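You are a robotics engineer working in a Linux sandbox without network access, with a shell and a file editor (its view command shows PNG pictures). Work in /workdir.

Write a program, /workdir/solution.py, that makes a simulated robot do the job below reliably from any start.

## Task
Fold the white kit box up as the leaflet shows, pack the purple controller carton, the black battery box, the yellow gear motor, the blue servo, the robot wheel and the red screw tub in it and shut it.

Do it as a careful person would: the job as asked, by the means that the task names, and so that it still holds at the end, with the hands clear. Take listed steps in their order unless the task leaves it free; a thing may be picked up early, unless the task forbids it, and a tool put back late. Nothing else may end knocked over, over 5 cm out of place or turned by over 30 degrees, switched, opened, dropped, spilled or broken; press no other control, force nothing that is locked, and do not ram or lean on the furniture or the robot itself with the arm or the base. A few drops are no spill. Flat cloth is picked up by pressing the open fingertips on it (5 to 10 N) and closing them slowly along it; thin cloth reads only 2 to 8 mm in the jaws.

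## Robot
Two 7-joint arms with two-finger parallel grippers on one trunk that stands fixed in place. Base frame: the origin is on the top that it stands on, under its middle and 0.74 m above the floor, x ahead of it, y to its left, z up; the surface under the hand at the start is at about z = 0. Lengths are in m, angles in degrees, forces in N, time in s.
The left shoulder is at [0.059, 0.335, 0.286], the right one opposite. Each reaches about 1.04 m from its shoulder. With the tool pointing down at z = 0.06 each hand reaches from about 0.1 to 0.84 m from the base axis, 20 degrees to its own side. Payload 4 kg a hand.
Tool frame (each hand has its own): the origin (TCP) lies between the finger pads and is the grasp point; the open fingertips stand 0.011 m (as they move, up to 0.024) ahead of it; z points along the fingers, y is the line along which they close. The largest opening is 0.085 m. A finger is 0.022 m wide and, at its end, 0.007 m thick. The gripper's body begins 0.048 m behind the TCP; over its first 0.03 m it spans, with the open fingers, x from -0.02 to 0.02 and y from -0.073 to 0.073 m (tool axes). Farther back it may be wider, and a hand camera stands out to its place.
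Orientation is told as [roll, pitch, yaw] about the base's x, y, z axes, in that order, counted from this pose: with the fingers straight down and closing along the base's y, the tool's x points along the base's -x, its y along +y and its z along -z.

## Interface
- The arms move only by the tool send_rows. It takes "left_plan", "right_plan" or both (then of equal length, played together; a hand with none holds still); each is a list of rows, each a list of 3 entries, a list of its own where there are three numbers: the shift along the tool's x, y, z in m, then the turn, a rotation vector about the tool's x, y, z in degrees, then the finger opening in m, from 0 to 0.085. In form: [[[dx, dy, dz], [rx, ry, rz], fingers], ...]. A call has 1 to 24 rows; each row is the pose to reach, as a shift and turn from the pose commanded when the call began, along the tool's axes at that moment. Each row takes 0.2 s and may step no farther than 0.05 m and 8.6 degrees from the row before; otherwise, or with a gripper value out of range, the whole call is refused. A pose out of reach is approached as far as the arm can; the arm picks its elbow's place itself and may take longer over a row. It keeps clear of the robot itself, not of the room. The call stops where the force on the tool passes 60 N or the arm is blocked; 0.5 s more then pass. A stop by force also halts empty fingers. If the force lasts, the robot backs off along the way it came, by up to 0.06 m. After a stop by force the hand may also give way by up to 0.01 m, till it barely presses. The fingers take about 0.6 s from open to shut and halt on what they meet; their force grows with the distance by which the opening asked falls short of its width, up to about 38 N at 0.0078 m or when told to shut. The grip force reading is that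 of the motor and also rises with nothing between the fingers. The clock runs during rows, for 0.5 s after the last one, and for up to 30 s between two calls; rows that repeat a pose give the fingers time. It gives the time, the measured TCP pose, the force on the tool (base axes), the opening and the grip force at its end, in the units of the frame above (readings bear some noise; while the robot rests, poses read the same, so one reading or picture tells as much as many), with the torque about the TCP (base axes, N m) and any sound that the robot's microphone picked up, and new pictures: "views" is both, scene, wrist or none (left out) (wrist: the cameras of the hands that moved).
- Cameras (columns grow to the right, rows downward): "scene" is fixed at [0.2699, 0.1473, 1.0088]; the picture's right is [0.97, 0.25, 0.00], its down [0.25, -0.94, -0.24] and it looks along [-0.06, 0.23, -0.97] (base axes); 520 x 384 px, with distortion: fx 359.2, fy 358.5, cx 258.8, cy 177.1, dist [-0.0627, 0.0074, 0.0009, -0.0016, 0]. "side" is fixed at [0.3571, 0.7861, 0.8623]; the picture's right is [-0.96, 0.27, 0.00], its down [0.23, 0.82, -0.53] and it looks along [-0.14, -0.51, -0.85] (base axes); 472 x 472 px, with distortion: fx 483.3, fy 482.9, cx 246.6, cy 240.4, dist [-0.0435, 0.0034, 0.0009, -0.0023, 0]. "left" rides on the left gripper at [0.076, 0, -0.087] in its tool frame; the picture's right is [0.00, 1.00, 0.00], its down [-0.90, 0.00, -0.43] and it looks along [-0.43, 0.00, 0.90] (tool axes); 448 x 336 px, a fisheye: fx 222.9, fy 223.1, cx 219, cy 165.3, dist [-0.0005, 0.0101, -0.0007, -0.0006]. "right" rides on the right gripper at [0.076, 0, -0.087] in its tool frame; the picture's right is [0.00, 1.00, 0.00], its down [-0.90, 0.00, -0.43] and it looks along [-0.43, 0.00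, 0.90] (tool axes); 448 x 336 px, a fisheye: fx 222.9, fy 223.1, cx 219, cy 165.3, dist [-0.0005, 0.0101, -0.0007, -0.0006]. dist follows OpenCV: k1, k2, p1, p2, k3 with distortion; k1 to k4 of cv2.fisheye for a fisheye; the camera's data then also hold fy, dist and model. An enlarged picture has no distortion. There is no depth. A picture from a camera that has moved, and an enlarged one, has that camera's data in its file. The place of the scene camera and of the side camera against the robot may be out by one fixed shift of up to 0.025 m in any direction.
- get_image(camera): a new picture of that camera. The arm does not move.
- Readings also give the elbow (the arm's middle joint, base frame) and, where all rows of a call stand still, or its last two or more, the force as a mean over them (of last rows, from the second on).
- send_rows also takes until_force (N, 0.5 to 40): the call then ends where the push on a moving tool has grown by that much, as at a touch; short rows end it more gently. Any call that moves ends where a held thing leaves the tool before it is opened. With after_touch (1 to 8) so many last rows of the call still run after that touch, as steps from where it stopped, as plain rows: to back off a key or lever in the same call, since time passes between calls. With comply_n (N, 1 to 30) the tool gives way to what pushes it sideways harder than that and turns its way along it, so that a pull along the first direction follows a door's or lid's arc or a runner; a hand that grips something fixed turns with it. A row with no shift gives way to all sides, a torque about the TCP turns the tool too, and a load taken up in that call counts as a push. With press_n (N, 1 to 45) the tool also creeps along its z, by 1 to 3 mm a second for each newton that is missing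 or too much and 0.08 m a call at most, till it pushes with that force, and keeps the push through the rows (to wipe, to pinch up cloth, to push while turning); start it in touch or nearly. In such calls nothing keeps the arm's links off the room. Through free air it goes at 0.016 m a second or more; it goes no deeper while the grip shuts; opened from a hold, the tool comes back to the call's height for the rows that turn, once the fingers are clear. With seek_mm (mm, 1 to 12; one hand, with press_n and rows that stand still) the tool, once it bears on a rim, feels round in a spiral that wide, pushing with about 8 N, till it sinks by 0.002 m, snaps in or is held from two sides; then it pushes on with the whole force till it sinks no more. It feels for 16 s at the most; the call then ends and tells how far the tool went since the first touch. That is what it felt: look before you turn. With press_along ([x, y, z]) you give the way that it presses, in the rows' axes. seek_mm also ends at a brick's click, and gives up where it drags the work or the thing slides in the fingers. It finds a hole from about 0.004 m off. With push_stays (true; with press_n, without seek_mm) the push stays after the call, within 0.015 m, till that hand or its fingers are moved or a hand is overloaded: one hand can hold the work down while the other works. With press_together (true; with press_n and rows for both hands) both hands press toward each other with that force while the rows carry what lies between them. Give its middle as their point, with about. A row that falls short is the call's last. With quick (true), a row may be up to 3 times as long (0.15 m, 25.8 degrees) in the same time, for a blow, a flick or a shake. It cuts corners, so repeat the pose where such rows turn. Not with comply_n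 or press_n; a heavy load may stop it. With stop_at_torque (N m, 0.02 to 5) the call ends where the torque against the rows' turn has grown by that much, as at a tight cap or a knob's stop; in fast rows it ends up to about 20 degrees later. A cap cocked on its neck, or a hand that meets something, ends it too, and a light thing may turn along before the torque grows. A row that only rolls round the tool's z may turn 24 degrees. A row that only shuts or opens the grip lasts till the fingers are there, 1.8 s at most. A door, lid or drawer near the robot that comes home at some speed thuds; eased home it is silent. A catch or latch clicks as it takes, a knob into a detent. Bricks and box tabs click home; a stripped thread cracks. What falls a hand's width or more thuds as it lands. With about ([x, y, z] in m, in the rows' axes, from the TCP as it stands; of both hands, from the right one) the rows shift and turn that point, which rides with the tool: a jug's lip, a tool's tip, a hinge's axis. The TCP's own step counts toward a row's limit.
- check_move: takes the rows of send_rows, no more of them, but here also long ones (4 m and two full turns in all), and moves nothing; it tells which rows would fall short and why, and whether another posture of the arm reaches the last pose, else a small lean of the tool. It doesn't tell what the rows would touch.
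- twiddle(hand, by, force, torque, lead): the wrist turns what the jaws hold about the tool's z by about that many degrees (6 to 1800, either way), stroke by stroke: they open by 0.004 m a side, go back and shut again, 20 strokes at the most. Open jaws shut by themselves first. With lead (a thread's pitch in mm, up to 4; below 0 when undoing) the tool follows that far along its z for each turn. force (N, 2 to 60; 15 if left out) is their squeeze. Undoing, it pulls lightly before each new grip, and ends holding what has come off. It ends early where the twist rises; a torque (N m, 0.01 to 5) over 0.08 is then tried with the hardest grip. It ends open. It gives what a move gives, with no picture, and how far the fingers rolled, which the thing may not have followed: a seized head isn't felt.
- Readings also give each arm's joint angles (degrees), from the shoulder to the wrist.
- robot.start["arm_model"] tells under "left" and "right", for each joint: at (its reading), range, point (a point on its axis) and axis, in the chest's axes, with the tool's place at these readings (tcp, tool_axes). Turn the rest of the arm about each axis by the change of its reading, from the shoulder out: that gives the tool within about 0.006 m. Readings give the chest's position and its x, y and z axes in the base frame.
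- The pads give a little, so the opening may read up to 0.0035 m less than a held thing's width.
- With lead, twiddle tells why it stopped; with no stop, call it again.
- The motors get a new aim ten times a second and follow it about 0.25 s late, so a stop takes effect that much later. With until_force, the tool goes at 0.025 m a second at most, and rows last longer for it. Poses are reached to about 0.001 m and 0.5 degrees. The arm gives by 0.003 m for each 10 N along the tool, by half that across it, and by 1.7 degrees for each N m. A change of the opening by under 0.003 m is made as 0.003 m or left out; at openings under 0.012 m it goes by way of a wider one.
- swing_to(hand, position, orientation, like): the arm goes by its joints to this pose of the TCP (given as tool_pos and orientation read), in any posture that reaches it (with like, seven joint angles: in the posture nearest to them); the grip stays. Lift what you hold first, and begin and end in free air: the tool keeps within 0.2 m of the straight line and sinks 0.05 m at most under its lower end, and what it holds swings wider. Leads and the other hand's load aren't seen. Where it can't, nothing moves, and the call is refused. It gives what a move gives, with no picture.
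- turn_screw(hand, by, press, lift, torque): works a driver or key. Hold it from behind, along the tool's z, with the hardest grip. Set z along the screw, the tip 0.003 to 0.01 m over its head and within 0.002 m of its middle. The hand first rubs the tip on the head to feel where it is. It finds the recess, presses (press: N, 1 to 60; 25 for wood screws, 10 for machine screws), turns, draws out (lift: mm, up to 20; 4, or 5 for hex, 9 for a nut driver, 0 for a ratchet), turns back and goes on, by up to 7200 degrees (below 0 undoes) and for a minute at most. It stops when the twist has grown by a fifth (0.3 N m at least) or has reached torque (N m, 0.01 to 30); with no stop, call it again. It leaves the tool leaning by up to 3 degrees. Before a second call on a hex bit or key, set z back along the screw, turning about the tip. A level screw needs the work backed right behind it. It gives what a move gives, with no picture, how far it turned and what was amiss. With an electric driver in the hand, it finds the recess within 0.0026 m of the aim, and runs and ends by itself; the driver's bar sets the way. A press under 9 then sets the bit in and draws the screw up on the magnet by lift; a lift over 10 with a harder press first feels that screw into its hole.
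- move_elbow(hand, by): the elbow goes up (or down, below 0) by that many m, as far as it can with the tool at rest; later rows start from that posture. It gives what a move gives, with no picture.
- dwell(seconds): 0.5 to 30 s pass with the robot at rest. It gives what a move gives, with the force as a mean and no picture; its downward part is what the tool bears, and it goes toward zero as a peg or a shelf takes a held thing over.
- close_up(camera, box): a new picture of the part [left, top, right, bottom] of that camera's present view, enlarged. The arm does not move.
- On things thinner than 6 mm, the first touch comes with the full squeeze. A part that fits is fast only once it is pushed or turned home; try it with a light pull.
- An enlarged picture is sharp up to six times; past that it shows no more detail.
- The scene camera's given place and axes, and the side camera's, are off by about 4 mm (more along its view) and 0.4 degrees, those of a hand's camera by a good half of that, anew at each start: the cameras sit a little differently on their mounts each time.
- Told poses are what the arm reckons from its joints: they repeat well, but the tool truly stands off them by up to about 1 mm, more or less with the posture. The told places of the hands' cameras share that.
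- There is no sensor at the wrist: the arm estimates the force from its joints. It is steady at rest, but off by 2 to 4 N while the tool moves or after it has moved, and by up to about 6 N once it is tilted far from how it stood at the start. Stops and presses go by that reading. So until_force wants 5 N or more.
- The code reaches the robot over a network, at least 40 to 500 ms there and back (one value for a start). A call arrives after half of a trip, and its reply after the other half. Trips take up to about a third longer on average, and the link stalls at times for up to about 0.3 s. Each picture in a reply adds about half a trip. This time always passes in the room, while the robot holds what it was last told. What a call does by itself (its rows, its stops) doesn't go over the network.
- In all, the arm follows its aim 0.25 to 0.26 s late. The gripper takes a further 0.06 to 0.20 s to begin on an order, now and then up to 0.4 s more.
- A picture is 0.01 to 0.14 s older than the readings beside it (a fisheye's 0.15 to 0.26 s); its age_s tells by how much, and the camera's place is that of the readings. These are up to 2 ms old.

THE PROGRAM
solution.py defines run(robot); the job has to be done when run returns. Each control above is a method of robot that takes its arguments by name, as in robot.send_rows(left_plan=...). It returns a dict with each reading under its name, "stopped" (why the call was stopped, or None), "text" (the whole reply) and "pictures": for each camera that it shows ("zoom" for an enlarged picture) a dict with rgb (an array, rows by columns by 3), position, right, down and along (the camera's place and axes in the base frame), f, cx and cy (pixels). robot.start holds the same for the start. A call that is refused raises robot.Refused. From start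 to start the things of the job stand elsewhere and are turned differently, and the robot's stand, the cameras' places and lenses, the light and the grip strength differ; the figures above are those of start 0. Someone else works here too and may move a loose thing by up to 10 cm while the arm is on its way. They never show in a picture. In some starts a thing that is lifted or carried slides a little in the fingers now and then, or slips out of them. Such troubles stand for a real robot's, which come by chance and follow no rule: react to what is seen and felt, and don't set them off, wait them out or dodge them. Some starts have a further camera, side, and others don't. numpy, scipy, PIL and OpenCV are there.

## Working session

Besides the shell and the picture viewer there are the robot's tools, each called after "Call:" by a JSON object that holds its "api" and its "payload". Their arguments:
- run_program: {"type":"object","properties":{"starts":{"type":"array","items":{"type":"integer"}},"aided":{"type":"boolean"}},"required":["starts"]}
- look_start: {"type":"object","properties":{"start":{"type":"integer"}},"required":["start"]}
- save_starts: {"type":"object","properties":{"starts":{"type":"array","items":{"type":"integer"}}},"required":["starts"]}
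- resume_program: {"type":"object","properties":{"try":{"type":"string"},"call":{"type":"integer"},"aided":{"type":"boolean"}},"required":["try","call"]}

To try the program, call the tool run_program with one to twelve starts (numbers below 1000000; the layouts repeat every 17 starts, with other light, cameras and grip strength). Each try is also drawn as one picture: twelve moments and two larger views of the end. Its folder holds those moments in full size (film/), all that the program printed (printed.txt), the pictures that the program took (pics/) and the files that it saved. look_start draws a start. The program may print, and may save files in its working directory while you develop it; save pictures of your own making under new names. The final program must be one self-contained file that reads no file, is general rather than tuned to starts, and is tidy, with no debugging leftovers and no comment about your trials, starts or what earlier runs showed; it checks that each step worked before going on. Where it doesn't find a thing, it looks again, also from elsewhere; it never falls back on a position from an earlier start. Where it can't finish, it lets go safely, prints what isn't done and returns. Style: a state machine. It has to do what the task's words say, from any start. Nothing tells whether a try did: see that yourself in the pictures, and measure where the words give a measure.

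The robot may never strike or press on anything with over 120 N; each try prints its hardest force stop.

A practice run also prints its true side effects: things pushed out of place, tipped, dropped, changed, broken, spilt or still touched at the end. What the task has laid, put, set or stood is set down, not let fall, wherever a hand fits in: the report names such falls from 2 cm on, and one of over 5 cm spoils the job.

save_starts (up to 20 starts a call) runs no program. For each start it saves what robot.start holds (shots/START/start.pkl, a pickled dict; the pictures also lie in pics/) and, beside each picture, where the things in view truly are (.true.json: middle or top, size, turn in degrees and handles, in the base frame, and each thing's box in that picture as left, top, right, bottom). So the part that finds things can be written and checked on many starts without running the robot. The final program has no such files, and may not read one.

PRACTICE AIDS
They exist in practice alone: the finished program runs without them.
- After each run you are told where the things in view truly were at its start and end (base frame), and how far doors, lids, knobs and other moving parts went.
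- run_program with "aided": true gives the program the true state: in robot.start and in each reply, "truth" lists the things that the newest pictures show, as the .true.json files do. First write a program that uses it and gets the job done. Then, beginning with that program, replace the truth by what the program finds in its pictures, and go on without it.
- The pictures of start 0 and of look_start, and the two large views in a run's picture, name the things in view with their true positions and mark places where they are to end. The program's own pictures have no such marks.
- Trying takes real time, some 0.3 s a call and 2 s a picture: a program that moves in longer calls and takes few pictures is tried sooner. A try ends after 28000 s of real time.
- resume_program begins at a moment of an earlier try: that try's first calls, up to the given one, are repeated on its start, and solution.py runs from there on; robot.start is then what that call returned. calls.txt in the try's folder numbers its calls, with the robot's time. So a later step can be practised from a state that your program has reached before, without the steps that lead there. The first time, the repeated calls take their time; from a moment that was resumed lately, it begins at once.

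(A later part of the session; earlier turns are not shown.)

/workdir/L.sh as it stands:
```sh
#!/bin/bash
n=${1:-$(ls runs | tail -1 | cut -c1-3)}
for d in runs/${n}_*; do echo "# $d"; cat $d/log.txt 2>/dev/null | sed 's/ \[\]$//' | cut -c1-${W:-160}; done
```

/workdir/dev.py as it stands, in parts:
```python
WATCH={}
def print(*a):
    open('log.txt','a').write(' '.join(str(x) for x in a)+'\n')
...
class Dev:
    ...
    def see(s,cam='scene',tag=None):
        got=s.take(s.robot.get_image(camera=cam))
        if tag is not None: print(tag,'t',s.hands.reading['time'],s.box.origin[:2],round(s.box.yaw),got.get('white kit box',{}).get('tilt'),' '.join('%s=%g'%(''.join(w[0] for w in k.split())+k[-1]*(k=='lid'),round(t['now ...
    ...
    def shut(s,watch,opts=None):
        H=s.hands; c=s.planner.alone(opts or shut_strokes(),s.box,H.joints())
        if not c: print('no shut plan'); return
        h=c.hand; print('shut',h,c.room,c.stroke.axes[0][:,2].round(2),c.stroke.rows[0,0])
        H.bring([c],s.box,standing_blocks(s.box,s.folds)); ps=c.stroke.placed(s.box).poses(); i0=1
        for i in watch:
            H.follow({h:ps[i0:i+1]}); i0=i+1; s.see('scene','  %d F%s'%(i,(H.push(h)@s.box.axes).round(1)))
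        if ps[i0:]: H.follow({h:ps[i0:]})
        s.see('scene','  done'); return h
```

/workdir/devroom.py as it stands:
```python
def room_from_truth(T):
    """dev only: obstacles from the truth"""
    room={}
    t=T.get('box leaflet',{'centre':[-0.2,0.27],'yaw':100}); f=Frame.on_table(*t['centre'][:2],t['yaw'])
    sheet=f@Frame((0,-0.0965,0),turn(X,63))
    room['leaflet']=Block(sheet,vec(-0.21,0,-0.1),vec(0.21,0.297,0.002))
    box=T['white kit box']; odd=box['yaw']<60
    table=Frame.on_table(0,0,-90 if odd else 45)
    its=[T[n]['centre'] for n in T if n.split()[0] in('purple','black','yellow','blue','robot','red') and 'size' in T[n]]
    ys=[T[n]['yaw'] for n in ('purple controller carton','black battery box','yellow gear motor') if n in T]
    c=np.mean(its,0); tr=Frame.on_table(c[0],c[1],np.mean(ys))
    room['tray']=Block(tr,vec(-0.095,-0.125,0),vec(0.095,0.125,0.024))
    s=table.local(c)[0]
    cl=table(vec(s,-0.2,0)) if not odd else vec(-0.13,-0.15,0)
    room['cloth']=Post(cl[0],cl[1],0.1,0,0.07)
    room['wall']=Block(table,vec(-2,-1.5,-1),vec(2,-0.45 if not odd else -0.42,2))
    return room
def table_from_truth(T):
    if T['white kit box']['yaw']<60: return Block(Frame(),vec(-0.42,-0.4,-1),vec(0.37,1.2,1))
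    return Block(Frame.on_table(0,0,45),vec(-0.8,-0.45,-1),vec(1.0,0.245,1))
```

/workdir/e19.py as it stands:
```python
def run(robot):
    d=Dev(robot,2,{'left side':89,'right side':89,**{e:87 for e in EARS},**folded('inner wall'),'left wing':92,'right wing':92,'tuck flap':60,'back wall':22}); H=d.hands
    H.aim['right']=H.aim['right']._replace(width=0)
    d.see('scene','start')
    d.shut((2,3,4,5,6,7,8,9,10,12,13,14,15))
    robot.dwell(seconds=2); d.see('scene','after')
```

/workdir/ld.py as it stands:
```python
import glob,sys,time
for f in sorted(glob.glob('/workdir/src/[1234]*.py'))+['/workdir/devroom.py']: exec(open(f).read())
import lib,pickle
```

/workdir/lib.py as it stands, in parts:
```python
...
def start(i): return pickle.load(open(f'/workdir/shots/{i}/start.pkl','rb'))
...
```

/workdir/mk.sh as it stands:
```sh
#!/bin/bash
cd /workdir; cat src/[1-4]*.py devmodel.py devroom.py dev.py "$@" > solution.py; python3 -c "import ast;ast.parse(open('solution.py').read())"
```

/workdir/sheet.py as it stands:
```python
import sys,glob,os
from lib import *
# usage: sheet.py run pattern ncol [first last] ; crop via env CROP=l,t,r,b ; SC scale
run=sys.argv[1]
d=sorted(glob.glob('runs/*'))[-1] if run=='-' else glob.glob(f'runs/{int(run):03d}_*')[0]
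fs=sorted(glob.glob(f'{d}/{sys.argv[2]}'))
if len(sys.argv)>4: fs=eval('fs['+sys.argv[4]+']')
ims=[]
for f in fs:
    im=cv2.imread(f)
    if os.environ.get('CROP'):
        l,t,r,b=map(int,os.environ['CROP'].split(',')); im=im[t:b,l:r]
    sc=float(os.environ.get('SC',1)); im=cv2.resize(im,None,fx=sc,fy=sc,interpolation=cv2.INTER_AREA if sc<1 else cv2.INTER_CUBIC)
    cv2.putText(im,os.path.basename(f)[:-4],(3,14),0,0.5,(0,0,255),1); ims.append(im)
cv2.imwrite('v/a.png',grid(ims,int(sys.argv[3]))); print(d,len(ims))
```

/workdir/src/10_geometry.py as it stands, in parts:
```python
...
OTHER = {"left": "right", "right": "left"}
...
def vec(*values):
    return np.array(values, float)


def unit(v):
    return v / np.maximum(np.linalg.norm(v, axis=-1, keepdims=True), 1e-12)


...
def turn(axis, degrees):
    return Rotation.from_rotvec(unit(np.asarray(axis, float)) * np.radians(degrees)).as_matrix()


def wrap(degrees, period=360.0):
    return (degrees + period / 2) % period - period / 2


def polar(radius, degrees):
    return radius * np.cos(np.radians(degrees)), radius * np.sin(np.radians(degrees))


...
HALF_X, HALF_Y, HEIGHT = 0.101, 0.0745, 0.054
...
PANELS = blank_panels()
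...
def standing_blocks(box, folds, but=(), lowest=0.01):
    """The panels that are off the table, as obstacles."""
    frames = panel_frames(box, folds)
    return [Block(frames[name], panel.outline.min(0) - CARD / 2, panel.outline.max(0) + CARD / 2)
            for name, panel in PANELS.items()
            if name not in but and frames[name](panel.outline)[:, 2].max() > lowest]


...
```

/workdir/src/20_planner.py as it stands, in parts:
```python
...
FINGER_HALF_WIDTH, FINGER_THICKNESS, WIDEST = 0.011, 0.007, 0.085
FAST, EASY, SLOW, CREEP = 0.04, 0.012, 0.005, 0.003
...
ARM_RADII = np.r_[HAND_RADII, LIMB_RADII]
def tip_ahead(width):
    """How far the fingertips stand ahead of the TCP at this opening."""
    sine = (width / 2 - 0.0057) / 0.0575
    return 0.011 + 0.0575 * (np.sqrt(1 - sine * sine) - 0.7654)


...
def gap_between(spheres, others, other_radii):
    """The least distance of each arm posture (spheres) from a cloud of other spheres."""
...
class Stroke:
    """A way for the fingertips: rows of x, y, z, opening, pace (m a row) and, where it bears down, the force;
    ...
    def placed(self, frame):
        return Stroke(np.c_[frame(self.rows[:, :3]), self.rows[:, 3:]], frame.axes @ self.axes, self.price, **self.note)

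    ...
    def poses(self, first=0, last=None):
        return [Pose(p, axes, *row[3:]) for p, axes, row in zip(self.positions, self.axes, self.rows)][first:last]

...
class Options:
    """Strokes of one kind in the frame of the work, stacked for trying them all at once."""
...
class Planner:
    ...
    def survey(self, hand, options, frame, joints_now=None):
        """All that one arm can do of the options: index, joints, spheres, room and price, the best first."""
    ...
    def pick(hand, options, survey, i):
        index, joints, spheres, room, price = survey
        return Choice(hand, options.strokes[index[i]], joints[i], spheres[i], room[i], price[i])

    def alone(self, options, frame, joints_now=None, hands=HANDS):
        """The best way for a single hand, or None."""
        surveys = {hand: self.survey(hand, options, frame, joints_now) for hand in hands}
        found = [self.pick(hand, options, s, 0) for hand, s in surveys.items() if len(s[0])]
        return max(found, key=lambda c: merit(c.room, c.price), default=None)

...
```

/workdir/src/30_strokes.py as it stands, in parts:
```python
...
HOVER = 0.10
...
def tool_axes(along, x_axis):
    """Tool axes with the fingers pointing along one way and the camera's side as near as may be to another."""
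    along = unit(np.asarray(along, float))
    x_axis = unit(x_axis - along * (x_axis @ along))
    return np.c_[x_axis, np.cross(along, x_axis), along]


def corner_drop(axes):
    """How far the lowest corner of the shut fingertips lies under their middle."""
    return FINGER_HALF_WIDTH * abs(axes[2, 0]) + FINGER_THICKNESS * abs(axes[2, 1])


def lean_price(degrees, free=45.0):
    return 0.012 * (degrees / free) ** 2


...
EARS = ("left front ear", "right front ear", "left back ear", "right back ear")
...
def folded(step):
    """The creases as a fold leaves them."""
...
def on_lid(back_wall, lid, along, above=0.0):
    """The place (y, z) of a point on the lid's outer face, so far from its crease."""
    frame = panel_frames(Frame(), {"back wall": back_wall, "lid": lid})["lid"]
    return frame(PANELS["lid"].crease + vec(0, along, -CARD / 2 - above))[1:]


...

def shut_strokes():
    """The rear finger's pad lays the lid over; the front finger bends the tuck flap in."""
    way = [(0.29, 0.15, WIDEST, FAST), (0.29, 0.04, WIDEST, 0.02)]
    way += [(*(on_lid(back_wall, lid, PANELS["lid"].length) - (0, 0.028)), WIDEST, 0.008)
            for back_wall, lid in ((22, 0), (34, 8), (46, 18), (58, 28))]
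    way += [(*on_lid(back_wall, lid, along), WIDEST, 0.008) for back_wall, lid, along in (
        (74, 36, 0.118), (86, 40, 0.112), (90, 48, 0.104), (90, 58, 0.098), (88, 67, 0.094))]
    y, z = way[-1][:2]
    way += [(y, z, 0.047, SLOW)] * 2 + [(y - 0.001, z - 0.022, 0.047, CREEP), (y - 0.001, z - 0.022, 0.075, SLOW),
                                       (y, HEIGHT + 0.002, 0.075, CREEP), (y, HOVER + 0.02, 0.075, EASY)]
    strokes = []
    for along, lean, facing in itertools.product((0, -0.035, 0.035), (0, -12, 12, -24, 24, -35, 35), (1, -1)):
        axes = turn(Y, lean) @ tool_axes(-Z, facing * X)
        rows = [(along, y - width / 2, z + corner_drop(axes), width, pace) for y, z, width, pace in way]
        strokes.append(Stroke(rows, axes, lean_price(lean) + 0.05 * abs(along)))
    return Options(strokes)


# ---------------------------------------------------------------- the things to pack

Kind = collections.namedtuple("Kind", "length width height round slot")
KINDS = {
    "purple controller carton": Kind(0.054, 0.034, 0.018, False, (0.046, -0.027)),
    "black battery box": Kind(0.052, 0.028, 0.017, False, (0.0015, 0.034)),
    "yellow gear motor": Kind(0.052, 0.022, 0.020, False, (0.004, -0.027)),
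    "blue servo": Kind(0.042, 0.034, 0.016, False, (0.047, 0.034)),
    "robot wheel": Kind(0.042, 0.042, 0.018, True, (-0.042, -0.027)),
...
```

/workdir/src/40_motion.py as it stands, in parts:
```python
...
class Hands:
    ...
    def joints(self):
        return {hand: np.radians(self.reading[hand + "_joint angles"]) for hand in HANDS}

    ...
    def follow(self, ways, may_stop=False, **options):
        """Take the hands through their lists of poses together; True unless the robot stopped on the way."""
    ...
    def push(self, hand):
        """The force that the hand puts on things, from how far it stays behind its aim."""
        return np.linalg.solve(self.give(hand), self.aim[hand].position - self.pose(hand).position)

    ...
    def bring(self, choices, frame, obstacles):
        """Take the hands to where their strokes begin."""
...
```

```bash
cd /workdir; W=220 ./L.sh; CROP=150,60,400,320 SC=1.25 python3 sheet.py - 'pics/*scene.png' 4 '-14:-2'
```

```text
# runs/036_start2
start t 479.5 [0.405 0.479] 136 0 lf=60 llw=92 rlw=92 bw=22 lbe=86 rbe=87 ls=89
shut left 0.034235836008104495 [ 0.41  0.   -0.91] 0.0
  2 F[-1.9 -0.4 -2.7] t 487.6 [0.407 0.482] 136 0 lf=96 llw=92 rlw=92 bw=19 lbe=86 rbe=87 ls=89
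  3 F[-2.7  0.7 -3.9] t 489.9 [0.411 0.487] 137 0 lf=78 llw=92 rlw=92 bw=34 lbe=86 rbe=86 ls=89
  4 F[-2.   0.8 -2.3] t 492.4 [0.418 0.494] 137 0 lf=66 ld=4 llw=92 rlw=92 bw=50 lbe=87 rbe=87 ls=89
  5 F[-2.8 -2.4 -7.4] t 494.9 [0.427 0.501] 136 0 lf=49 ld=16 llw=92 rlw=92 bw=58 lbe=88 rbe=88 ls=89
  6 F[-2.2 -1.6 -3.9] t 497.2 [0.427 0.501] 136 0 lf=16 ld=49 llw=92 rlw=92 bw=53 wt=85 lbe=87 rbe=87
  7 F[ -2.6 -11.3 -19.8] t 499.2 [0.435 0.508] 136 0 ld=65 llw=92 rlw=92 wt=85 iw=94 bw=49 lbe=95
  8 F[ -5.5 -35.7 -61.1] t 500.7 [0.438 0.51 ] 136 0 lf=4 ld=66 llw=97 rlw=97 wt=85 iw=94 fw=90 lbe=107
runs/036_start2 8
```

View /workdir/runs/036_start2/film.png

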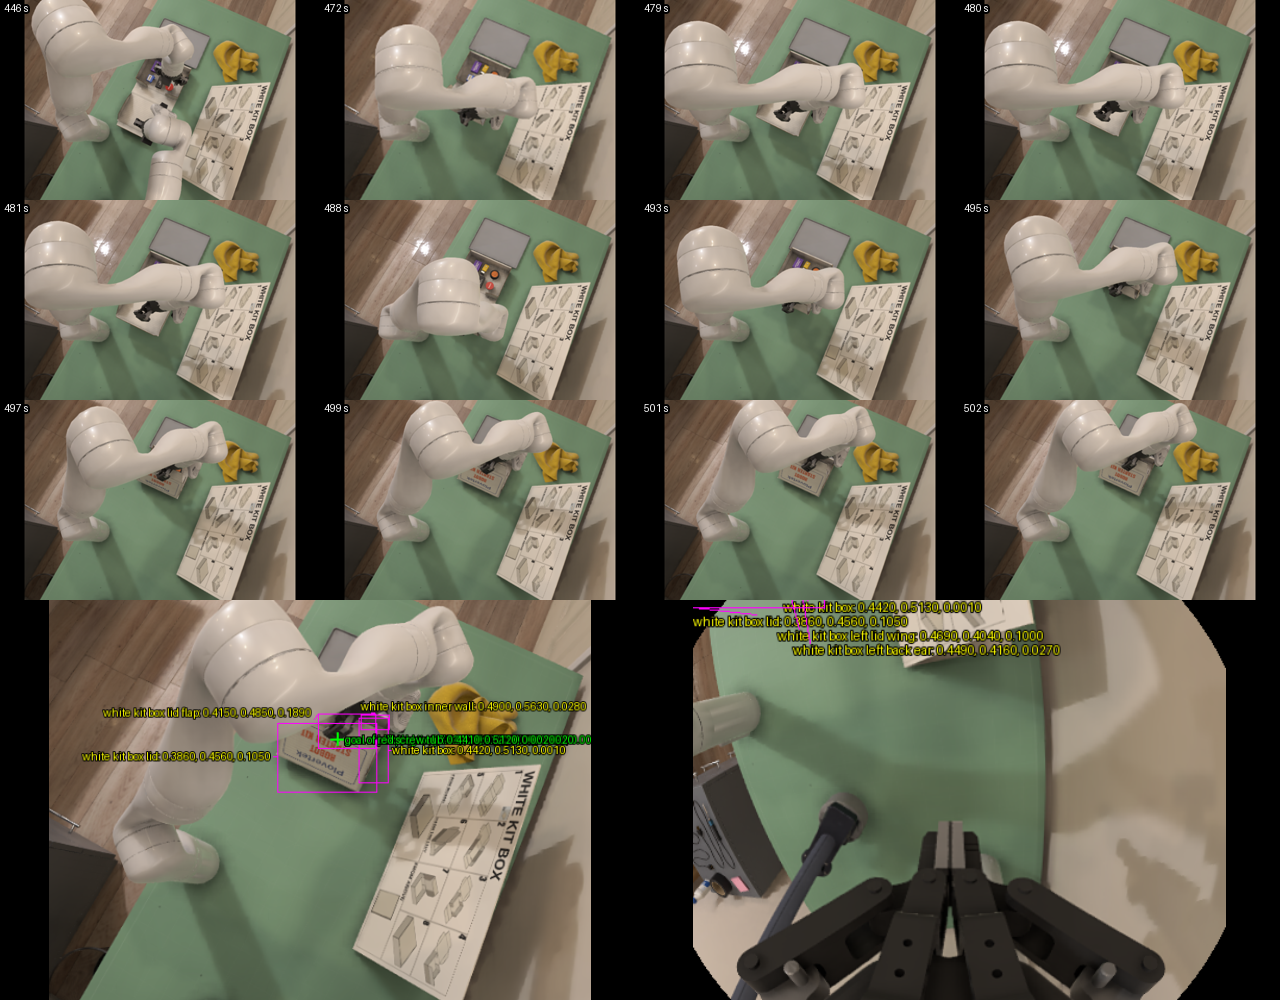

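```bash
cd /workdir; python3 - <<'E'
s=open('src/30_strokes.py').read()
a=s.index('def shut_strokes'); b=s.index('# ---------------------------------------------------------------- the things to pack')
new='''def shut_strokes():
    """The shut fingers lay the lid over; they part on it, and the front one bends the tuck flap in."""
    end = PANELS["lid"].length
    way = [(0.31, 0.14, 0, 28, FAST), (0.285, 0.05, 0, 28, 0.02)]
    for back_wall, lid in ((22, 0), (34, 6), (46, 14)):
        y, z = on_lid(back_wall, lid, end) - vec(*polar(0.02, 62))
        way.append((y + 2 * FINGER_THICKNESS, z - 0.006, 0, 28, 0.008))
    for back_wall, lid, along, wedge in ((60, 24, 0.122, 28), (76, 32, 0.12, 22), (88, 40, 0.116, 12), (90, 50, 0.11, 0)):
        y, z = on_lid(back_wall, lid, along)
        way.append((y + 2 * FINGER_THICKNESS, z - 0.006 * wedge / 28, 0, wedge, 0.008))
    way += [(*on_lid(90, 54, 0.106), WIDEST, 0, 0.008), (*on_lid(90, 60, 0.098), WIDEST, 0, 0.008),
            (*on_lid(88, 67, 0.094), WIDEST, 0, 0.008)]
    y, z = way[-1][:2]
    way += [(y, z, 0.047, 0, SLOW)] * 2 + [(y - 0.001, z - 0.022, 0.047, 0, CREEP), (y - 0.001, z - 0.022, 0.075, 0, SLOW),
                                          (y, HEIGHT + 0.002, 0.075, 0, CREEP), (y, HOVER + 0.02, 0.075, 0, EASY)]
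    strokes = []
    for along, lean, facing in itertools.product((0, -0.035, 0.035), (0, -12, 12, -24, 24, -35, 35), (1, -1)):
        upright = turn(Y, lean) @ tool_axes(-Z, facing * X)
        rows = [(along, y - width / 2 - FINGER_THICKNESS * (width == 0), z + corner_drop(upright), width, pace)
                for y, z, width, _, pace in way]
        axes = [turn(X, -wedge) @ upright for *_, wedge, _ in way]
        strokes.append(Stroke(rows, axes, lean_price(lean) + 0.05 * abs(along)))
    return Options(strokes)


'''
open('src/30_strokes.py','w').write(s[:a]+new+s[b:])
E
sed -i 's/d.shut((.*/d.shut((2,3,4,5,6,7,8,9,10,11,13,14,15,16))/' e19.py; ./mk.sh e19.py
```

```text
(no output)
```

Call:
{"api": "resume_program", "payload": {"try": "runs/035_start2", "call": 223, "aided": true}}

```text
start 2: the program ran to its end; ended at 524 s after 37 calls; force stops 0; side effects: none; picture: runs/037_start2/film.png
truly, at the start (base frame, m): white kit box middle [0.327, 0.381, 0.001], turned 117.0 degrees; purple controller carton middle [0.62, 0.603, 0.013], turned -132.0 degrees; white kit box inside top [0.326, 0.381, 0.002], turned 117.0 degrees; black battery box middle [0.561, 0.539, 0.013], turned -135.0 degrees; yellow gear motor middle [0.564, 0.655, 0.014], turned -131.0 degrees; blue servo middle [0.506, 0.589, 0.012], turned -134.0 degrees; robot wheel middle [0.508, 0.706, 0.013], turned -130.0 degrees; red screw tub middle [0.449, 0.642, 0.014], turned -133.0 degrees; goods tray middle [0.535, 0.623, 0.005], turned -133.0 degrees; box leaflet middle [0.534, 0.149, 0.133], turned -132.0 degrees; white kit box right front ear middle [0.359, 0.541, 0.001], turned to -0.0 degrees (shut 90.0, open 0.0); white kit box inner wall middle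 [0.468, 0.454, 0.001], turned to -0.0 degrees (shut 90.0, open 0.0); white kit box wall top middle [0.443, 0.441, 0.001], turned to -0.0 degrees (shut 90.0, open 0.0); white kit box front wall middle [0.417, 0.428, 0.001], turned to -0.0 degrees (shut 90.0, open 0.0); white kit box left back ear middle [0.297, 0.222, 0.001], turned to 0.0 degrees (shut 90.0, open 0.0); white kit box left lid wing middle [0.202, 0.183, 0.001], turned to 0.0 degrees (shut 90.0, open 0.0)
truly, at the end (base frame, m): white kit box middle [0.405, 0.48, 0.001], turned 138.0 degrees; purple controller carton middle [0.392, 0.538, 0.011], turned -132.0 degrees; white kit box inside top [0.404, 0.479, 0.002], turned 138.0 degrees; black battery box middle [0.387, 0.459, 0.011], turned -129.0 degrees; yellow gear motor middle [0.423, 0.512, 0.012], turned -136.0 degrees; blue servo middle [0.351, 0.487, 0.01], turned -131.0 degrees; robot wheel middle [0.461, 0.477, 0.011], turned -132.0 degrees; red screw tub middle [0.421, 0.427, 0.012], turned -132.0 degrees; white kit box wall top middle [0.454, 0.534, 0.054], turned to 84.8 degrees (shut 90.0, open 0.0); white kit box lid middle [0.401, 0.475, 0.055], turned to 91.3 degrees (shut 90.0, open 0.0); white kit box lid flap middle [0.449, 0.529, 0.034], turned to 88.4 degrees (shut 90.0, open 0.0); white kit box inner wall middle [0.452, 0.531, 0.028], turned to 94.4 degrees (shut 90.0, open 0.0); white kit box front wall middle [0.455, 0.535, 0.028], turned to 89.5 degrees (shut 90.0, open 0.0); white kit box left lid wing middle [0.476, 0.413, 0.035], turned to 90.1 degrees (shut 90.0, open 0.0); white kit box left side middle [0.481, 0.412, 0.028], turned to 89.2 degrees (shut 90.0, open 0.0); white kit box left back ear middle [0.411,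 0.377, 0.028], turned to 89.5 degrees (shut 90.0, open 0.0)
truly, parts that move: white kit box right front ear turns from 90 (shut) to 0 (open) degrees: -0 at the start, -0 to -0 on the way, -0 at the end; white kit box inner wall turns from 90 (shut) to 0 (open) degrees: -0 at the start, -0 to 94.4 on the way, 94.4 at the end; white kit box wall top turns from 90 (shut) to 0 (open) degrees: -0 at the start, -0 to 84.8 on the way, 84.8 at the end; white kit box front wall turns from 90 (shut) to 0 (open) degrees: -0 at the start, -0 to 89.5 on the way, 89.5 at the end; white kit box left back ear turns from 90 (shut) to 0 (open) degrees: 0 at the start, 0 to 90 on the way, 89.5 at the end; white kit box left lid wing turns from 90 (shut) to 0 (open) degrees: 0 at the start, 0 to 91.9 on the way, 90.1 at the end; white kit box lid flap turns from 90 (shut) to 0 (open) degrees: 59.9 at the start, 59.9 to 124.3 on the way, 88.4 at the end; white kit box lid turns from 90 (shut) to 0 (open) degrees: -0.8 at the start, -0.8 to 91.3 on the way, 91.3 at the end
```

```bash
cd /workdir; W=220 ./L.sh
```

```text
# runs/037_start2
start t 479.5 [0.405 0.479] 136 0 lf=60 llw=92 rlw=92 bw=22 lbe=86 rbe=87 ls=89
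shut left 0.03769177711322362 [ 0.41 -0.43 -0.81] -0.035
  2 F[ 0.5 -0.6 -0.3] t 491.2 [0.407 0.482] 137 0 lf=81 llw=92 rlw=92 bw=23 lbe=86 rbe=87 ls=89
  3 F[ 0.7 -1.2 -2.3] t 493.4 [0.407 0.483] 137 0 lf=66 llw=92 rlw=92 bw=38 lbe=86 rbe=87 ls=89
  4 F[ 0.5 -0.   0.2] t 495.7 [0.407 0.483] 137 0 lf=65 ld=4 llw=92 rlw=92 bw=54 lbe=87 rbe=87 ls=89
  5 F[-0.5 -0.4 -1. ] t 498.0 [0.407 0.483] 137 0 lf=65 ld=7 llw=92 rlw=92 lbe=88 bw=71 rbe=88 ls=89
  6 F[-0.2 -0.4  1.1] t 500.5 [0.407 0.483] 137 0 lf=65 ld=10 llw=92 rlw=92 lbe=90 bw=90 ls=89 rbe=90
  7 F[ 0.8  0.2 -0.3] t 502.6 [0.411 0.486] 139 0 lf=65 ld=32 llw=92 lbe=90 ls=89 rlw=92 bw=90 wt=85
  8 F[-0.  -0.1 -0.7] t 504.1 [0.411 0.487] 139 0 ld=44 lf=65 llw=92 wt=85 ls=89 lbe=90 bw=90 rlw=92
  9 F[-0.3 -0.4 -0.5] t 507.4 [0.416 0.492] 141 0 lf=66 ld=54 llw=92 wt=85 iw=94 fw=90 ls=89 lbe=90
  10 F[-0.  -0.   0.1] t 508.5 [0.416 0.492] 141 0 lf=76 ld=57 llw=92 wt=85 iw=94 fw=90 ls=89 lbe=90
  11 F[-0.  -0.6  0. ] t 509.6 [0.416 0.492] 141 0 lf=84 ld=59 llw=92 wt=85 iw=94 fw=90 ls=89 lbe=90
  13 F[ 1.1  1.5 -6.8] t 512.9 [0.415 0.491] 141 1 lf=124 ld=62 llw=92 wt=85 ls=89 iw=94 fw=90 lbe=89
  14 F[ -1.4  -6.6 -19.5] t 515.7 [0.414 0.489] 140 15 lf=117 wt=85 ld=84 llw=90 iw=94 fw=90 ls=89 lbe=89
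  15 F[ 0.4 -0.5 -1.1] t 517.6 [0.405 0.48 ] 138 0 lf=95 wt=85 ld=80 iw=94 llw=90 fw=90 ls=89 lbe=89
  16 F[ 0.5 -1.2 -0.3] t 519.5 [0.405 0.48 ] 138 0 wt=85 lf=88 iw=94 ld=91 fw=90 llw=90 ls=89 lbe=90
  done t 521.5 [0.405 0.48 ] 138 0 wt=85 ld=91 lf=88 iw=94 fw=90 llw=90 ls=89 lbe=90
after t 521.5 [0.405 0.48 ] 138 0 wt=85 ld=91 lf=88 iw=94 fw=90 llw=90 ls=89 lbe=90
```

View /workdir/runs/037_start2/film.png

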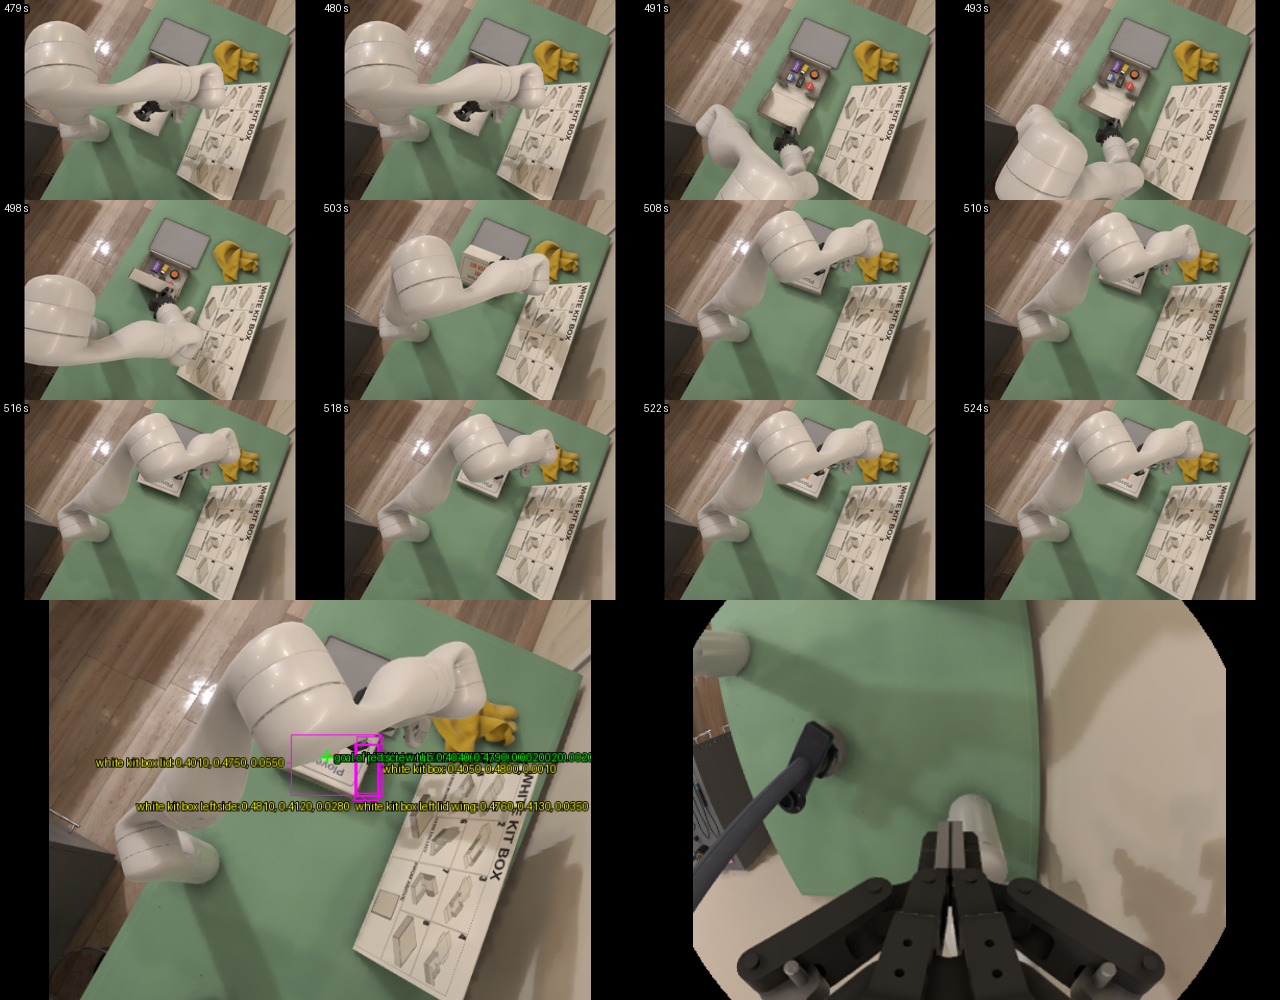

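```bash
cd /workdir
ls shots/2/ shots/2/pics; cat >> dev.py <<'E'
    def observe(s,hand,target,dirs,dist):
        st=[]
        for d in dirs:
            for roll in range(0,360,45):
                al=unit(vec(*d)); x=unit(np.cross(al,np.cross(Z,al))); cam=np.c_[x,np.cross(al,x),al]@turn(Z,roll)
                axes=cam@turn(Y,25.5); p=vec(*target)-al*dist-axes@vec(0.076,0,-0.087)
                st.append(Stroke([(*(p+axes[:,2]*tip_ahead(0.085)),0.085,FAST)],axes,0.00002*abs(wrap(roll))))
        c=s.planner.alone(Options(st),s.box,s.hands.joints(),(hand,)); print('observer',c and c.stroke.axes[0][:,2])
        if c: s.hands.bring([c],s.box,standing_blocks(s.box,s.folds))
E
python3 - <<'E'
import pickle
for i in range(17):
    s=pickle.load(open(f'/workdir/shots/{i}/start.pkl','rb')); print(i,list(s['pictures']),s['pictures']['scene']['rgb'].shape,np.round(s['pictures']['scene']['position'],2) if (np:=__import__('numpy')) else 0)
E
```

```text
shots/2/:
pics
start.pkl

shots/2/pics:
000_left.json
000_left.png
000_left.true.json
000_right.json
000_right.png
000_right.true.json
000_scene.json
000_scene.png
000_scene.true.json
000_side.json
000_side.png
000_side.true.json
0 ['scene', 'right', 'left', 'side'] (384, 520, 3) [0.27 0.15 1.01]
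1 ['scene', 'right', 'left', 'side'] (384, 520, 3) [0.42 0.73 0.99]
2 ['scene', 'right', 'left', 'side'] (384, 520, 3) [0.29 0.17 0.97]
3 ['scene', 'right', 'left', 'side'] (384, 520, 3) [0.47 0.29 1.  ]
4 ['scene', 'right', 'left', 'side'] (384, 520, 3) [0.19 0.57 0.99]
5 ['scene', 'right', 'left', 'side'] (384, 520, 3) [-0.19  0.58  1.37]
6 ['scene', 'right', 'left', 'side'] (384, 520, 3) [0.24 0.09 0.98]
7 ['scene', 'right', 'left', 'side'] (384, 520, 3) [0.48 0.24 1.37]
8 ['scene', 'right', 'left', 'side'] (384, 520, 3) [0.18 0.65 0.96]
9 ['scene', 'right', 'left', 'side'] (384, 520, 3) [0.22 0.19 1.01]
10 ['scene', 'right', 'left', 'side'] (384, 520, 3) [-0.13  0.31  1.4 ]
11 ['scene', 'right', 'left', 'side'] (384, 520, 3) [-0.18  0.41  1.32]
12 ['scene', 'right', 'left', 'side'] (384, 520, 3) [-0.2   0.49  1.31]
13 ['scene', 'right', 'left', 'side'] (384, 520, 3) [-0.18  0.55  1.32]
14 ['scene', 'right', 'left', 'side'] (384, 520, 3) [0.34 0.67 0.97]
15 ['scene', 'right', 'left', 'side'] (384, 520, 3) [0.43 0.45 1.05]
16 ['scene', 'right', 'left', 'side'] (384, 520, 3) [0.21 0.06 1.39]
```

```bash
cd /workdir; cat e16.py | head -20; cat lib.py; python3 - <<'E'
import pickle,numpy as np
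s=pickle.load(open(f'/workdir/shots/2/start.pkl','rb')); print({k:v for k,v in s['pictures']['side'].items() if k!='rgb'}); print({k:v for k,v in s['pictures']['left'].items() if k!='rgb'}); print(s.keys())
E
```

```text
def proj(cam,P):
    d=np.asarray(P)-np.array(cam['position']); x,y,z=d@cam['right'],d@cam['down'],d@cam['along']
    if cam.get('model')=='fisheye': r=np.hypot(x,y); th=np.arctan2(r,z); return vec(cam['cx']+cam['f']*x/r*th,cam['cy']+cam['f']*y/r*th)
    return vec(cam['cx']+cam['f']*x/z,cam['cy']+cam['f']*y/z)
def zoom(robot,cam,P,half):
    c=robot.get_image(camera=cam)['pictures'][cam]; u,v=proj(c,P); return robot.close_up(camera=cam,box=[int(u-half),int(v-half*0.75),int(u+half),int(v+half*0.75)])
def run(robot):
    d=Dev(robot,2); H=d.hands
    for h in HANDS: H.aim[h]=H.aim[h]._replace(width=0)
    H.shift('left',vec(0,0,0.15)+d.box.axes@vec(0,-0.1,0))
    H.shift('right',vec(0,0,0.03))
    a=d.box.axes@tool_axes(vec(0,-0.3,-1),Y) 
    p=H.pose('right'); print(p.axes.T@d.box.axes)
    d.see('right','x')
    for x in (-0.056,0.056):
        for cam in ('right','scene'):
            try: zoom(robot,cam,d.box(vec(x,-0.07,0.002)),36 if cam=='right' else 20)
            except robot.Refused as e: print(e)
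import pickle,json,numpy as np,cv2
np.set_printoptions(precision=4,suppress=True,linewidth=200)
def project(cam,P):
    P=np.asarray(P,float); d=P-np.array(cam['position'])
    x=d@np.array(cam['right']);y=d@np.array(cam['down']);z=d@np.array(cam['along'])
    m=cam.get('model'); fx=cam['f']; fy=cam.get('fy',fx)
    if m=='fisheye':
        r=np.hypot(x,y)+1e-12; th=np.arctan2(r,z); k=cam['dist']; t2=th*th
        td=th*(1+t2*(k[0]+t2*(k[1]+t2*(k[2]+t2*k[3])))); u=x/r*td; v=y/r*td
        u=np.where(th<1.45,u,9)
    else:
        zz=np.maximum(z,1e-3);u=x/zz;v=y/zz
        if m=='radial':
            k1,k2,p1,p2,k3=cam['dist']; r2=np.minimum(u*u+v*v,2.5); g=1+r2*(k1+r2*(k2+r2*k3))
            u,v=u*g+2*p1*u*v+p2*(r2+2*u*u), v*g+p1*(r2+2*v*v)+2*p2*u*v
    return np.stack([cam['cx']+fx*u,cam['cy']+fy*v],-1)
def ortho(cam,c,yaw,xr,yr,res,z=0.001,rgb=None):
    xs=np.arange(xr[0],xr[1],res); ys=np.arange(yr[1],yr[0],-res)
    X,Y=np.meshgrid(xs,ys); a=np.radians(yaw)
    P=np.stack([c[0]+X*np.cos(a)-Y*np.sin(a),c[1]+X*np.sin(a)+Y*np.cos(a),X*0+z],-1)
    uv=project(cam,P).astype(np.float32)
    return cv2.remap(cam['rgb'] if rgb is None else rgb,uv[...,0],uv[...,1],cv2.INTER_LINEAR)
def start(i): return pickle.load(open(f'/workdir/shots/{i}/start.pkl','rb'))
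def truth(i):
    T={}
    for c in ['scene','side','left','right']:
        try:
            for t in json.load(open(f'/workdir/shots/{i}/pics/000_{c}.true.json'))['things']: T[t['name']]=t
        except FileNotFoundError: pass
    return T
def loadpic(p):
    c=json.load(open(p[:-4]+'.json')); c['rgb']=cv2.imread(p)[:,:,::-1].copy(); return c
def grid(ims,n):
    H=max(i.shape[0] for i in ims);W=max(i.shape[1] for i in ims)
    ims=[cv2.copyMakeBorder(i,0,H-i.shape[0],0,W-i.shape[1],0) for i in ims]
    while len(ims)%n: ims.append(ims[0]*0)
    return np.vstack([np.hstack(ims[r:r+n]) for r in range(0,len(ims),n)])
{'position': array([0.3108, 0.9259, 0.8446]), 'right': array([-0.9982, -0.0604,  0.    ]), 'down': array([-0.0511,  0.8441, -0.5338]), 'along': array([ 0.0322, -0.5328, -0.8456]), 'f': 491.4, 'cx': 246.6, 'cy': 240.4, 'fy': 490.9, 'dist': array([-0.0435,  0.0034,  0.0009, -0.0023,  0.    ]), 'model': 'radial', 'age_s': 0.087}
{'position': array([0.4085, 0.6159, 0.3467]), 'right': array([8.e-04, 1.e+00, 9.e-04]), 'down': array([ 0.9026, -0.0012,  0.4306]), 'along': array([ 4.306e-01,  4.000e-04, -9.026e-01]), 'f': 222.9, 'cx': 219.0, 'cy': 165.3, 'fy': 223.1, 'dist': array([-0.0005,  0.0101, -0.0007, -0.0006]), 'model': 'fisheye', 'age_s': 0.187}
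dict_keys(['stopped', 'text', 'time', 'left_tool_pos', 'left_orientation', 'left_wrist_force', 'left_ft_torque', 'left_width', 'left_gripper_force', 'left_joint angles', 'left_elbow', 'right_tool_pos', 'right_orientation', 'right_wrist_force', 'right_ft_torque', 'right_width', 'right_gripper_force', 'right_joint angles', 'right_elbow', 'chest position', 'chest axes', 'pictures', 'arm_model'])
```

```bash
cd /workdir; python3 - <<'E'
s=open('src/30_strokes.py').read()
a=s.index('def shut_strokes'); b=s.index('# ---------------------------------------------------------------- the things to pack')
new='''def shut_strokes():
    """The shut fingers lay the lid over; they part on it, the front one bends the tuck flap in, the rear one presses.

    The way is that of the rear fingertip: its place, the opening, the tool's slant and the pace."""
    end, behind = PANELS["lid"].length, FINGER_THICKNESS * vec(*polar(1, -30))
    way = [((0.33, 0.14), 0, 30, FAST), ((0.275, 0.04), 0, 30, 0.02)]
    way += [(on_lid(back_wall, lid, end) - polar(0.02, 60) + behind + (0.004, 0), 0, 30, 0.008)
            for back_wall, lid in ((22, 0), (36, 0), (52, 3))]
    way += [(on_lid(back_wall, lid, along) + behind, 0, 30, 0.008) for back_wall, lid, along in (
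        (70, 7, 0.122), (86, 10, 0.122), (90, 25, 0.118), (90, 42, 0.11), (90, 58, 0.102))]
    way += [(on_lid(90, 61, 0.097), WIDEST, 34, 0.008), (on_lid(90, 66, 0.096), WIDEST, 0, 0.008),
            (on_lid(90, 67, 0.096), 0.046, -13, SLOW), (on_lid(90, 67, 0.096), 0.046, -13, SLOW),
            (on_lid(90, 78, 0.096), 0.048, -14, CREEP), (on_lid(90, 79, 0.098), 0.07, 8, SLOW),
            (on_lid(90, 90, 0.104), 0.07, 8, CREEP), (on_lid(90, 90, 0.104), 0.07, 8, SLOW, 8), ((-0.03, 0.14), 0.07, 8, EASY)]
    strokes = []
    for along, lean, facing in itertools.product((0, -0.035, 0.035), (0, -12, 12, -24, 24, -35, 35), (1, -1)):
        upright = turn(Y, lean) @ tool_axes(-Z, facing * X)
        aside, drop = along - FINGER_HALF_WIDTH * np.sign(lean) * -np.cos(np.radians(lean)), corner_drop(upright)
        rows = [(aside, *(place + vec(*polar(width / 2, 180 - slant)) + polar(drop, 90 - slant)), width, *rest)
                for place, width, slant, *rest in way]
        axes = [turn(X, -slant) @ upright for _, _, slant, *_ in way]
        strokes.append(Stroke(rows, axes, lean_price(lean) + 0.1 * abs(along)))
    return Options(strokes)


'''
open('src/30_strokes.py','w').write(s[:a]+new+s[b:])
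s=open('dev.py').read()
s=s.replace("H.follow({h:ps[i0:i+1]}); i0=i+1; s.see('scene','  %d F%s'%(i,(H.push(h)@s.box.axes).round(1)))","H.follow({h:ps[i0:i+1]}); i0=i+1; s.see(OTHER[h],'  %d F%s'%(i,(H.push(h)@s.box.axes).round(1)))")
s=s.replace("        H.bring([c],s.box,standing_blocks(s.box,s.folds)); ps=c.stroke.placed(s.box).poses(); i0=1\n","        H.bring([c],s.box,standing_blocks(s.box,s.folds)); ps=c.stroke.placed(s.box).poses(); i0=1\n        if OBS: s.observe(OTHER[h],*OBS,keep=c.spheres)\n")
s=s.replace("WATCH={}","WATCH={}; OBS=[]")
s=s.replace("def observe(s,hand,target,dirs,dist):","def observe(s,hand,target,dirs,dist,keep):")
s=s.replace("c=s.planner.alone(Options(st),s.box,s.hands.joints(),(hand,)); print('observer',c and c.stroke.axes[0][:,2])\n        if c: s.hands.bring([c],s.box,standing_blocks(s.box,s.folds))",
"""o=Options(st); sv=s.planner.survey(hand,o,s.box,s.hands.joints()); ok=np.flatnonzero(gap_between(sv[2][:,0],keep,ARM_RADII)>0.03) if len(sv[0]) else []
        print('observer',len(ok))
        if len(ok):
            c=s.planner.pick(hand,o,sv,ok[0]); c.spheres=c.spheres+5; s.hands.bring([c],s.box,standing_blocks(s.box,s.folds))""")
open('dev.py','w').write(s)
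E
python3 - <<'E'
exec(open('/workdir/ld.py').read())
np.set_printoptions(precision=3,suppress=True)
o=shut_strokes(); s=o.strokes[0]; print(np.c_[s.rows,s.axes[:,:,2]]); s=o.strokes[6]; print(s.rows[12],s.axes[12])
E
cat > e19.py <<'E'
def run(robot):
    d=Dev(robot,2,{'left side':89,'right side':89,**{e:87 for e in EARS},**folded('inner wall'),'left wing':92,'right wing':92,'tuck flap':60,'back wall':22}); H=d.hands
    H.aim['right']=H.aim['right']._replace(width=0)
    d.see('scene','start'); OBS.extend([(0,0,0.06),[(1,y,z) for y in (0,-0.3,-0.6,-1) for z in (-0.3,-0.6)],0.33])
    d.shut((2,3,4,6,7,8,9,10,11,13,14,15,17))
    robot.dwell(seconds=2); d.see('scene','after')
E
./mk.sh e19.py
```

```text
[[ 0.     0.33   0.14   0.     0.04   0.     0.    -0.5   -0.866]
 [ 0.     0.275  0.04   0.     0.02   0.     0.    -0.5   -0.866]
 [ 0.     0.256  0.052  0.     0.008  0.     0.    -0.5   -0.866]
 [ 0.     0.233  0.094  0.     0.008  0.     0.    -0.5   -0.866]
 [ 0.     0.189  0.138  0.     0.008  0.     0.    -0.5   -0.866]
 [ 0.     0.127  0.166  0.     0.008  0.     0.    -0.5   -0.866]
 [ 0.     0.072  0.172  0.     0.008  0.     0.    -0.5   -0.866]
 [ 0.     0.031  0.158  0.     0.008  0.     0.    -0.5   -0.866]
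 [ 0.     0.007  0.133  0.     0.008  0.     0.    -0.5   -0.866]
 [ 0.    -0.006  0.105  0.     0.008  0.     0.    -0.5   -0.866]
 [ 0.    -0.045  0.126  0.085  0.008  0.     0.    -0.559 -0.829]
 [ 0.    -0.056  0.094  0.085  0.008  0.     0.     0.    -1.   ]
 [ 0.    -0.036  0.087  0.046  0.005  0.     0.     0.225 -0.974]
 [ 0.    -0.036  0.087  0.046  0.005  0.     0.     0.225 -0.974]
 [ 0.    -0.043  0.069  0.048  0.003  0.     0.     0.242 -0.97 ]
 [ 0.    -0.056  0.079  0.07   0.005  0.     0.    -0.139 -0.99 ]
 [ 0.    -0.064  0.06   0.07   0.003  0.     0.    -0.139 -0.99 ]
 [ 0.    -0.064  0.06   0.07   0.005  8.     0.    -0.139 -0.99 ]
 [ 0.    -0.065  0.145  0.07   0.012  0.     0.    -0.139 -0.99 ]]
[-0.01  -0.037  0.092  0.046  0.005  0.   ] [[ 0.914  0.     0.407]
 [-0.091 -0.974  0.206]
 [ 0.396 -0.225 -0.89 ]]
```

```bash
cd /workdir; sed -i 's/np.sign(lean) \* -np.cos(np.radians(lean))/np.sign(lean) * np.cos(np.radians(lean))/' src/30_strokes.py; ./mk.sh e19.py
```

```text
(no output)
```

Call:
{"api": "resume_program", "payload": {"try": "runs/035_start2", "call": 223, "aided": true}}

```text
start 2: the program ran to its end; ended at 525 s after 35 calls; force stops 0; side effects: none; picture: runs/038_start2/film.png
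truly, at the start (base frame, m): white kit box middle [0.327, 0.381, 0.001], turned 117.0 degrees; purple controller carton middle [0.62, 0.603, 0.013], turned -132.0 degrees; white kit box inside top [0.326, 0.381, 0.002], turned 117.0 degrees; black battery box middle [0.561, 0.539, 0.013], turned -135.0 degrees; yellow gear motor middle [0.564, 0.655, 0.014], turned -131.0 degrees; blue servo middle [0.506, 0.589, 0.012], turned -134.0 degrees; robot wheel middle [0.508, 0.706, 0.013], turned -130.0 degrees; red screw tub middle [0.449, 0.642, 0.014], turned -133.0 degrees; goods tray middle [0.535, 0.623, 0.005], turned -133.0 degrees; box leaflet middle [0.534, 0.149, 0.133], turned -132.0 degrees; white kit box right front ear middle [0.359, 0.541, 0.001], turned to -0.0 degrees (shut 90.0, open 0.0); white kit box inner wall middle [0.468, 0.454, 0.001], turned to -0.0 degrees (shut 90.0, open 0.0); white kit box wall top middle [0.443, 0.441, 0.001], turned to -0.0 degrees (shut 90.0, open 0.0); white kit box front wall middle [0.417, 0.428, 0.001], turned to -0.0 degrees (shut 90.0, open 0.0); white kit box left back ear middle [0.297, 0.222, 0.001], turned to 0.0 degrees (shut 90.0, open 0.0); white kit box left lid wing middle [0.202, 0.183, 0.001], turned to 0.0 degrees (shut 90.0, open 0.0)
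truly, at the end (base frame, m): white kit box middle [0.411, 0.484, 0.001], turned 136.0 degrees; purple controller carton middle [0.395, 0.538, 0.011], turned -135.0 degrees; white kit box inside top [0.41, 0.483, 0.002], turned 136.0 degrees; black battery box middle [0.387, 0.462, 0.011], turned -132.0 degrees; yellow gear motor middle [0.425, 0.511, 0.012], turned -139.0 degrees; blue servo middle [0.354, 0.492, 0.01], turned -134.0 degrees; robot wheel middle [0.461, 0.474, 0.011], turned -135.0 degrees; red screw tub middle [0.42, 0.428, 0.012], turned -135.0 degrees; white kit box wall top middle [0.462, 0.536, 0.054], turned to 84.8 degrees (shut 90.0, open 0.0); white kit box lid middle [0.409, 0.481, 0.052], turned to 92.1 degrees (shut 90.0, open 0.0); white kit box inner wall middle [0.46, 0.534, 0.028], turned to 94.4 degrees (shut 90.0, open 0.0); white kit box lid flap middle [0.458, 0.532, 0.027], turned to 88.1 degrees (shut 90.0, open 0.0); white kit box front wall middle [0.464, 0.537, 0.028], turned to 89.5 degrees (shut 90.0, open 0.0); white kit box left lid wing middle [0.48, 0.415, 0.031], turned to 91.6 degrees (shut 90.0, open 0.0); white kit box right lid wing middle [0.341, 0.551, 0.031], turned to 91.5 degrees (shut 90.0, open 0.0); white kit box left side middle [0.484, 0.413, 0.028], turned to 89.4 degrees (shut 90.0, open 0.0)
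truly, parts that move: white kit box right front ear turns from 90 (shut) to 0 (open) degrees: -0 at the start, -0 to -0 on the way, -0 at the end; white kit box inner wall turns from 90 (shut) to 0 (open) degrees: -0 at the start, -0 to 94.4 on the way, 94.4 at the end; white kit box wall top turns from 90 (shut) to 0 (open) degrees: -0 at the start, -0 to 84.8 on the way, 84.8 at the end; white kit box front wall turns from 90 (shut) to 0 (open) degrees: -0 at the start, -0 to 89.5 on the way, 89.5 at the end; white kit box left back ear turns from 90 (shut) to 0 (open) degrees: 0 at the start, 0 to 90 on the way, 90 at the end; white kit box left lid wing turns from 90 (shut) to 0 (open) degrees: 0 at the start, 0 to 91.9 on the way, 91.6 at the end; white kit box lid flap turns from 90 (shut) to 0 (open) degrees: 59.9 at the start, 59.9 to 121.3 on the way, 88.1 at the end; white kit box lid turns from 90 (shut) to 0 (open) degrees: -0.8 at the start, -0.8 to 92.1 on the way, 92.1 at the end
```

```bash
cd /workdir; W=220 ./L.sh; CROP=60,20,400,260 SC=1 python3 sheet.py - 'pics/*right.png' 4 '-12:'
```

```text
# runs/038_start2
start t 479.5 [0.405 0.479] 136 0 lf=60 llw=92 rlw=92 bw=22 lbe=86 rbe=87 ls=89
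shut left 0.02100733999816269 [ 0.57 -0.41 -0.71] 0.00901067248717891
observer 0
  2 F[ 2.2  1.1 -0.3] t 494.0 [0.405 0.479] 136 0 lf=80 llw=92 rlw=92 bw=24 lbe=86 rbe=87 ls=89
  3 F[ 1.3  1.9 -1.3] t 495.9 [0.405 0.479] 136 0 lf=67 llw=92 rlw=92 bw=36 lbe=86 rbe=87 ls=89
  4 F[ 1.4  0.3 -1. ] t 498.2 [0.405 0.479] 136 0 lf=65 ld=4 llw=92 rlw=92 bw=52 lbe=87 rbe=87 ls=89
  6 F[ 0.9 -0.6 -2. ] t 502.1 [0.405 0.479] 136 0 lf=65 ld=8 llw=92 rlw=92 bw=87 lbe=89 rbe=89 ls=89
  7 F[ 1.   0.1 -1.3] t 504.0 [0.41  0.483] 136 0 lf=65 ld=20 llw=92 rlw=92 bw=90 lbe=90 rbe=90 wt=85
  8 F[ 1.2 -0.2 -1.3] t 505.7 [0.411 0.484] 136 0 ld=38 lf=65 llw=92 rlw=92 bw=90 wt=85 lbe=90 rbe=90
  9 F[ 1.9  1.1 -2.4] t 507.3 [0.411 0.484] 136 0 ld=54 lf=65 llw=92 rlw=92 wt=85 bw=90 iw=94 fw=90
  10 F[ 2.1  0.8 -1.3] t 510.4 [0.415 0.488] 136 0 lf=65 ld=56 wt=85 rlw=92 llw=92 iw=94 fw=90 bw=90
  11 F[ 2.2 -0.6 -1.7] t 512.1 [0.415 0.488] 136 0 lf=68 ld=60 wt=85 iw=94 fw=90 rlw=92 llw=92 rs=89
  13 F[ 3.3 -0.5 -3. ] t 514.4 [0.413 0.485] 135 0 lf=121 ld=69 wt=85 iw=94 fw=90 llw=92 rlw=92 ls=89
  14 F[ 1.8  0.8 -2.5] t 516.5 [0.412 0.484] 136 0 lf=112 wt=85 ld=79 iw=94 fw=90 llw=92 rlw=92 ls=89
  15 F[ 2.   1.2 -2.7] t 518.0 [0.411 0.484] 136 0 lf=96 wt=85 ld=79 iw=94 fw=90 llw=92 rlw=92 ls=89
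  17 F[ 2.2  1.5 -2.4] t 520.3 [0.411 0.484] 136 0 wt=85 iw=94 lf=88 fw=90 ld=92 rlw=92 llw=92 rs=89
  done t 522.6 [0.411 0.484] 136 0 wt=85 ld=92 iw=94 lf=88 fw=90 llw=92 rlw=92 ls=89
after t 522.6 [0.411 0.484] 136 0 wt=85 ld=92 iw=94 lf=88 fw=90 llw=92 rlw=92 ls=89
runs/038_start2 12
```

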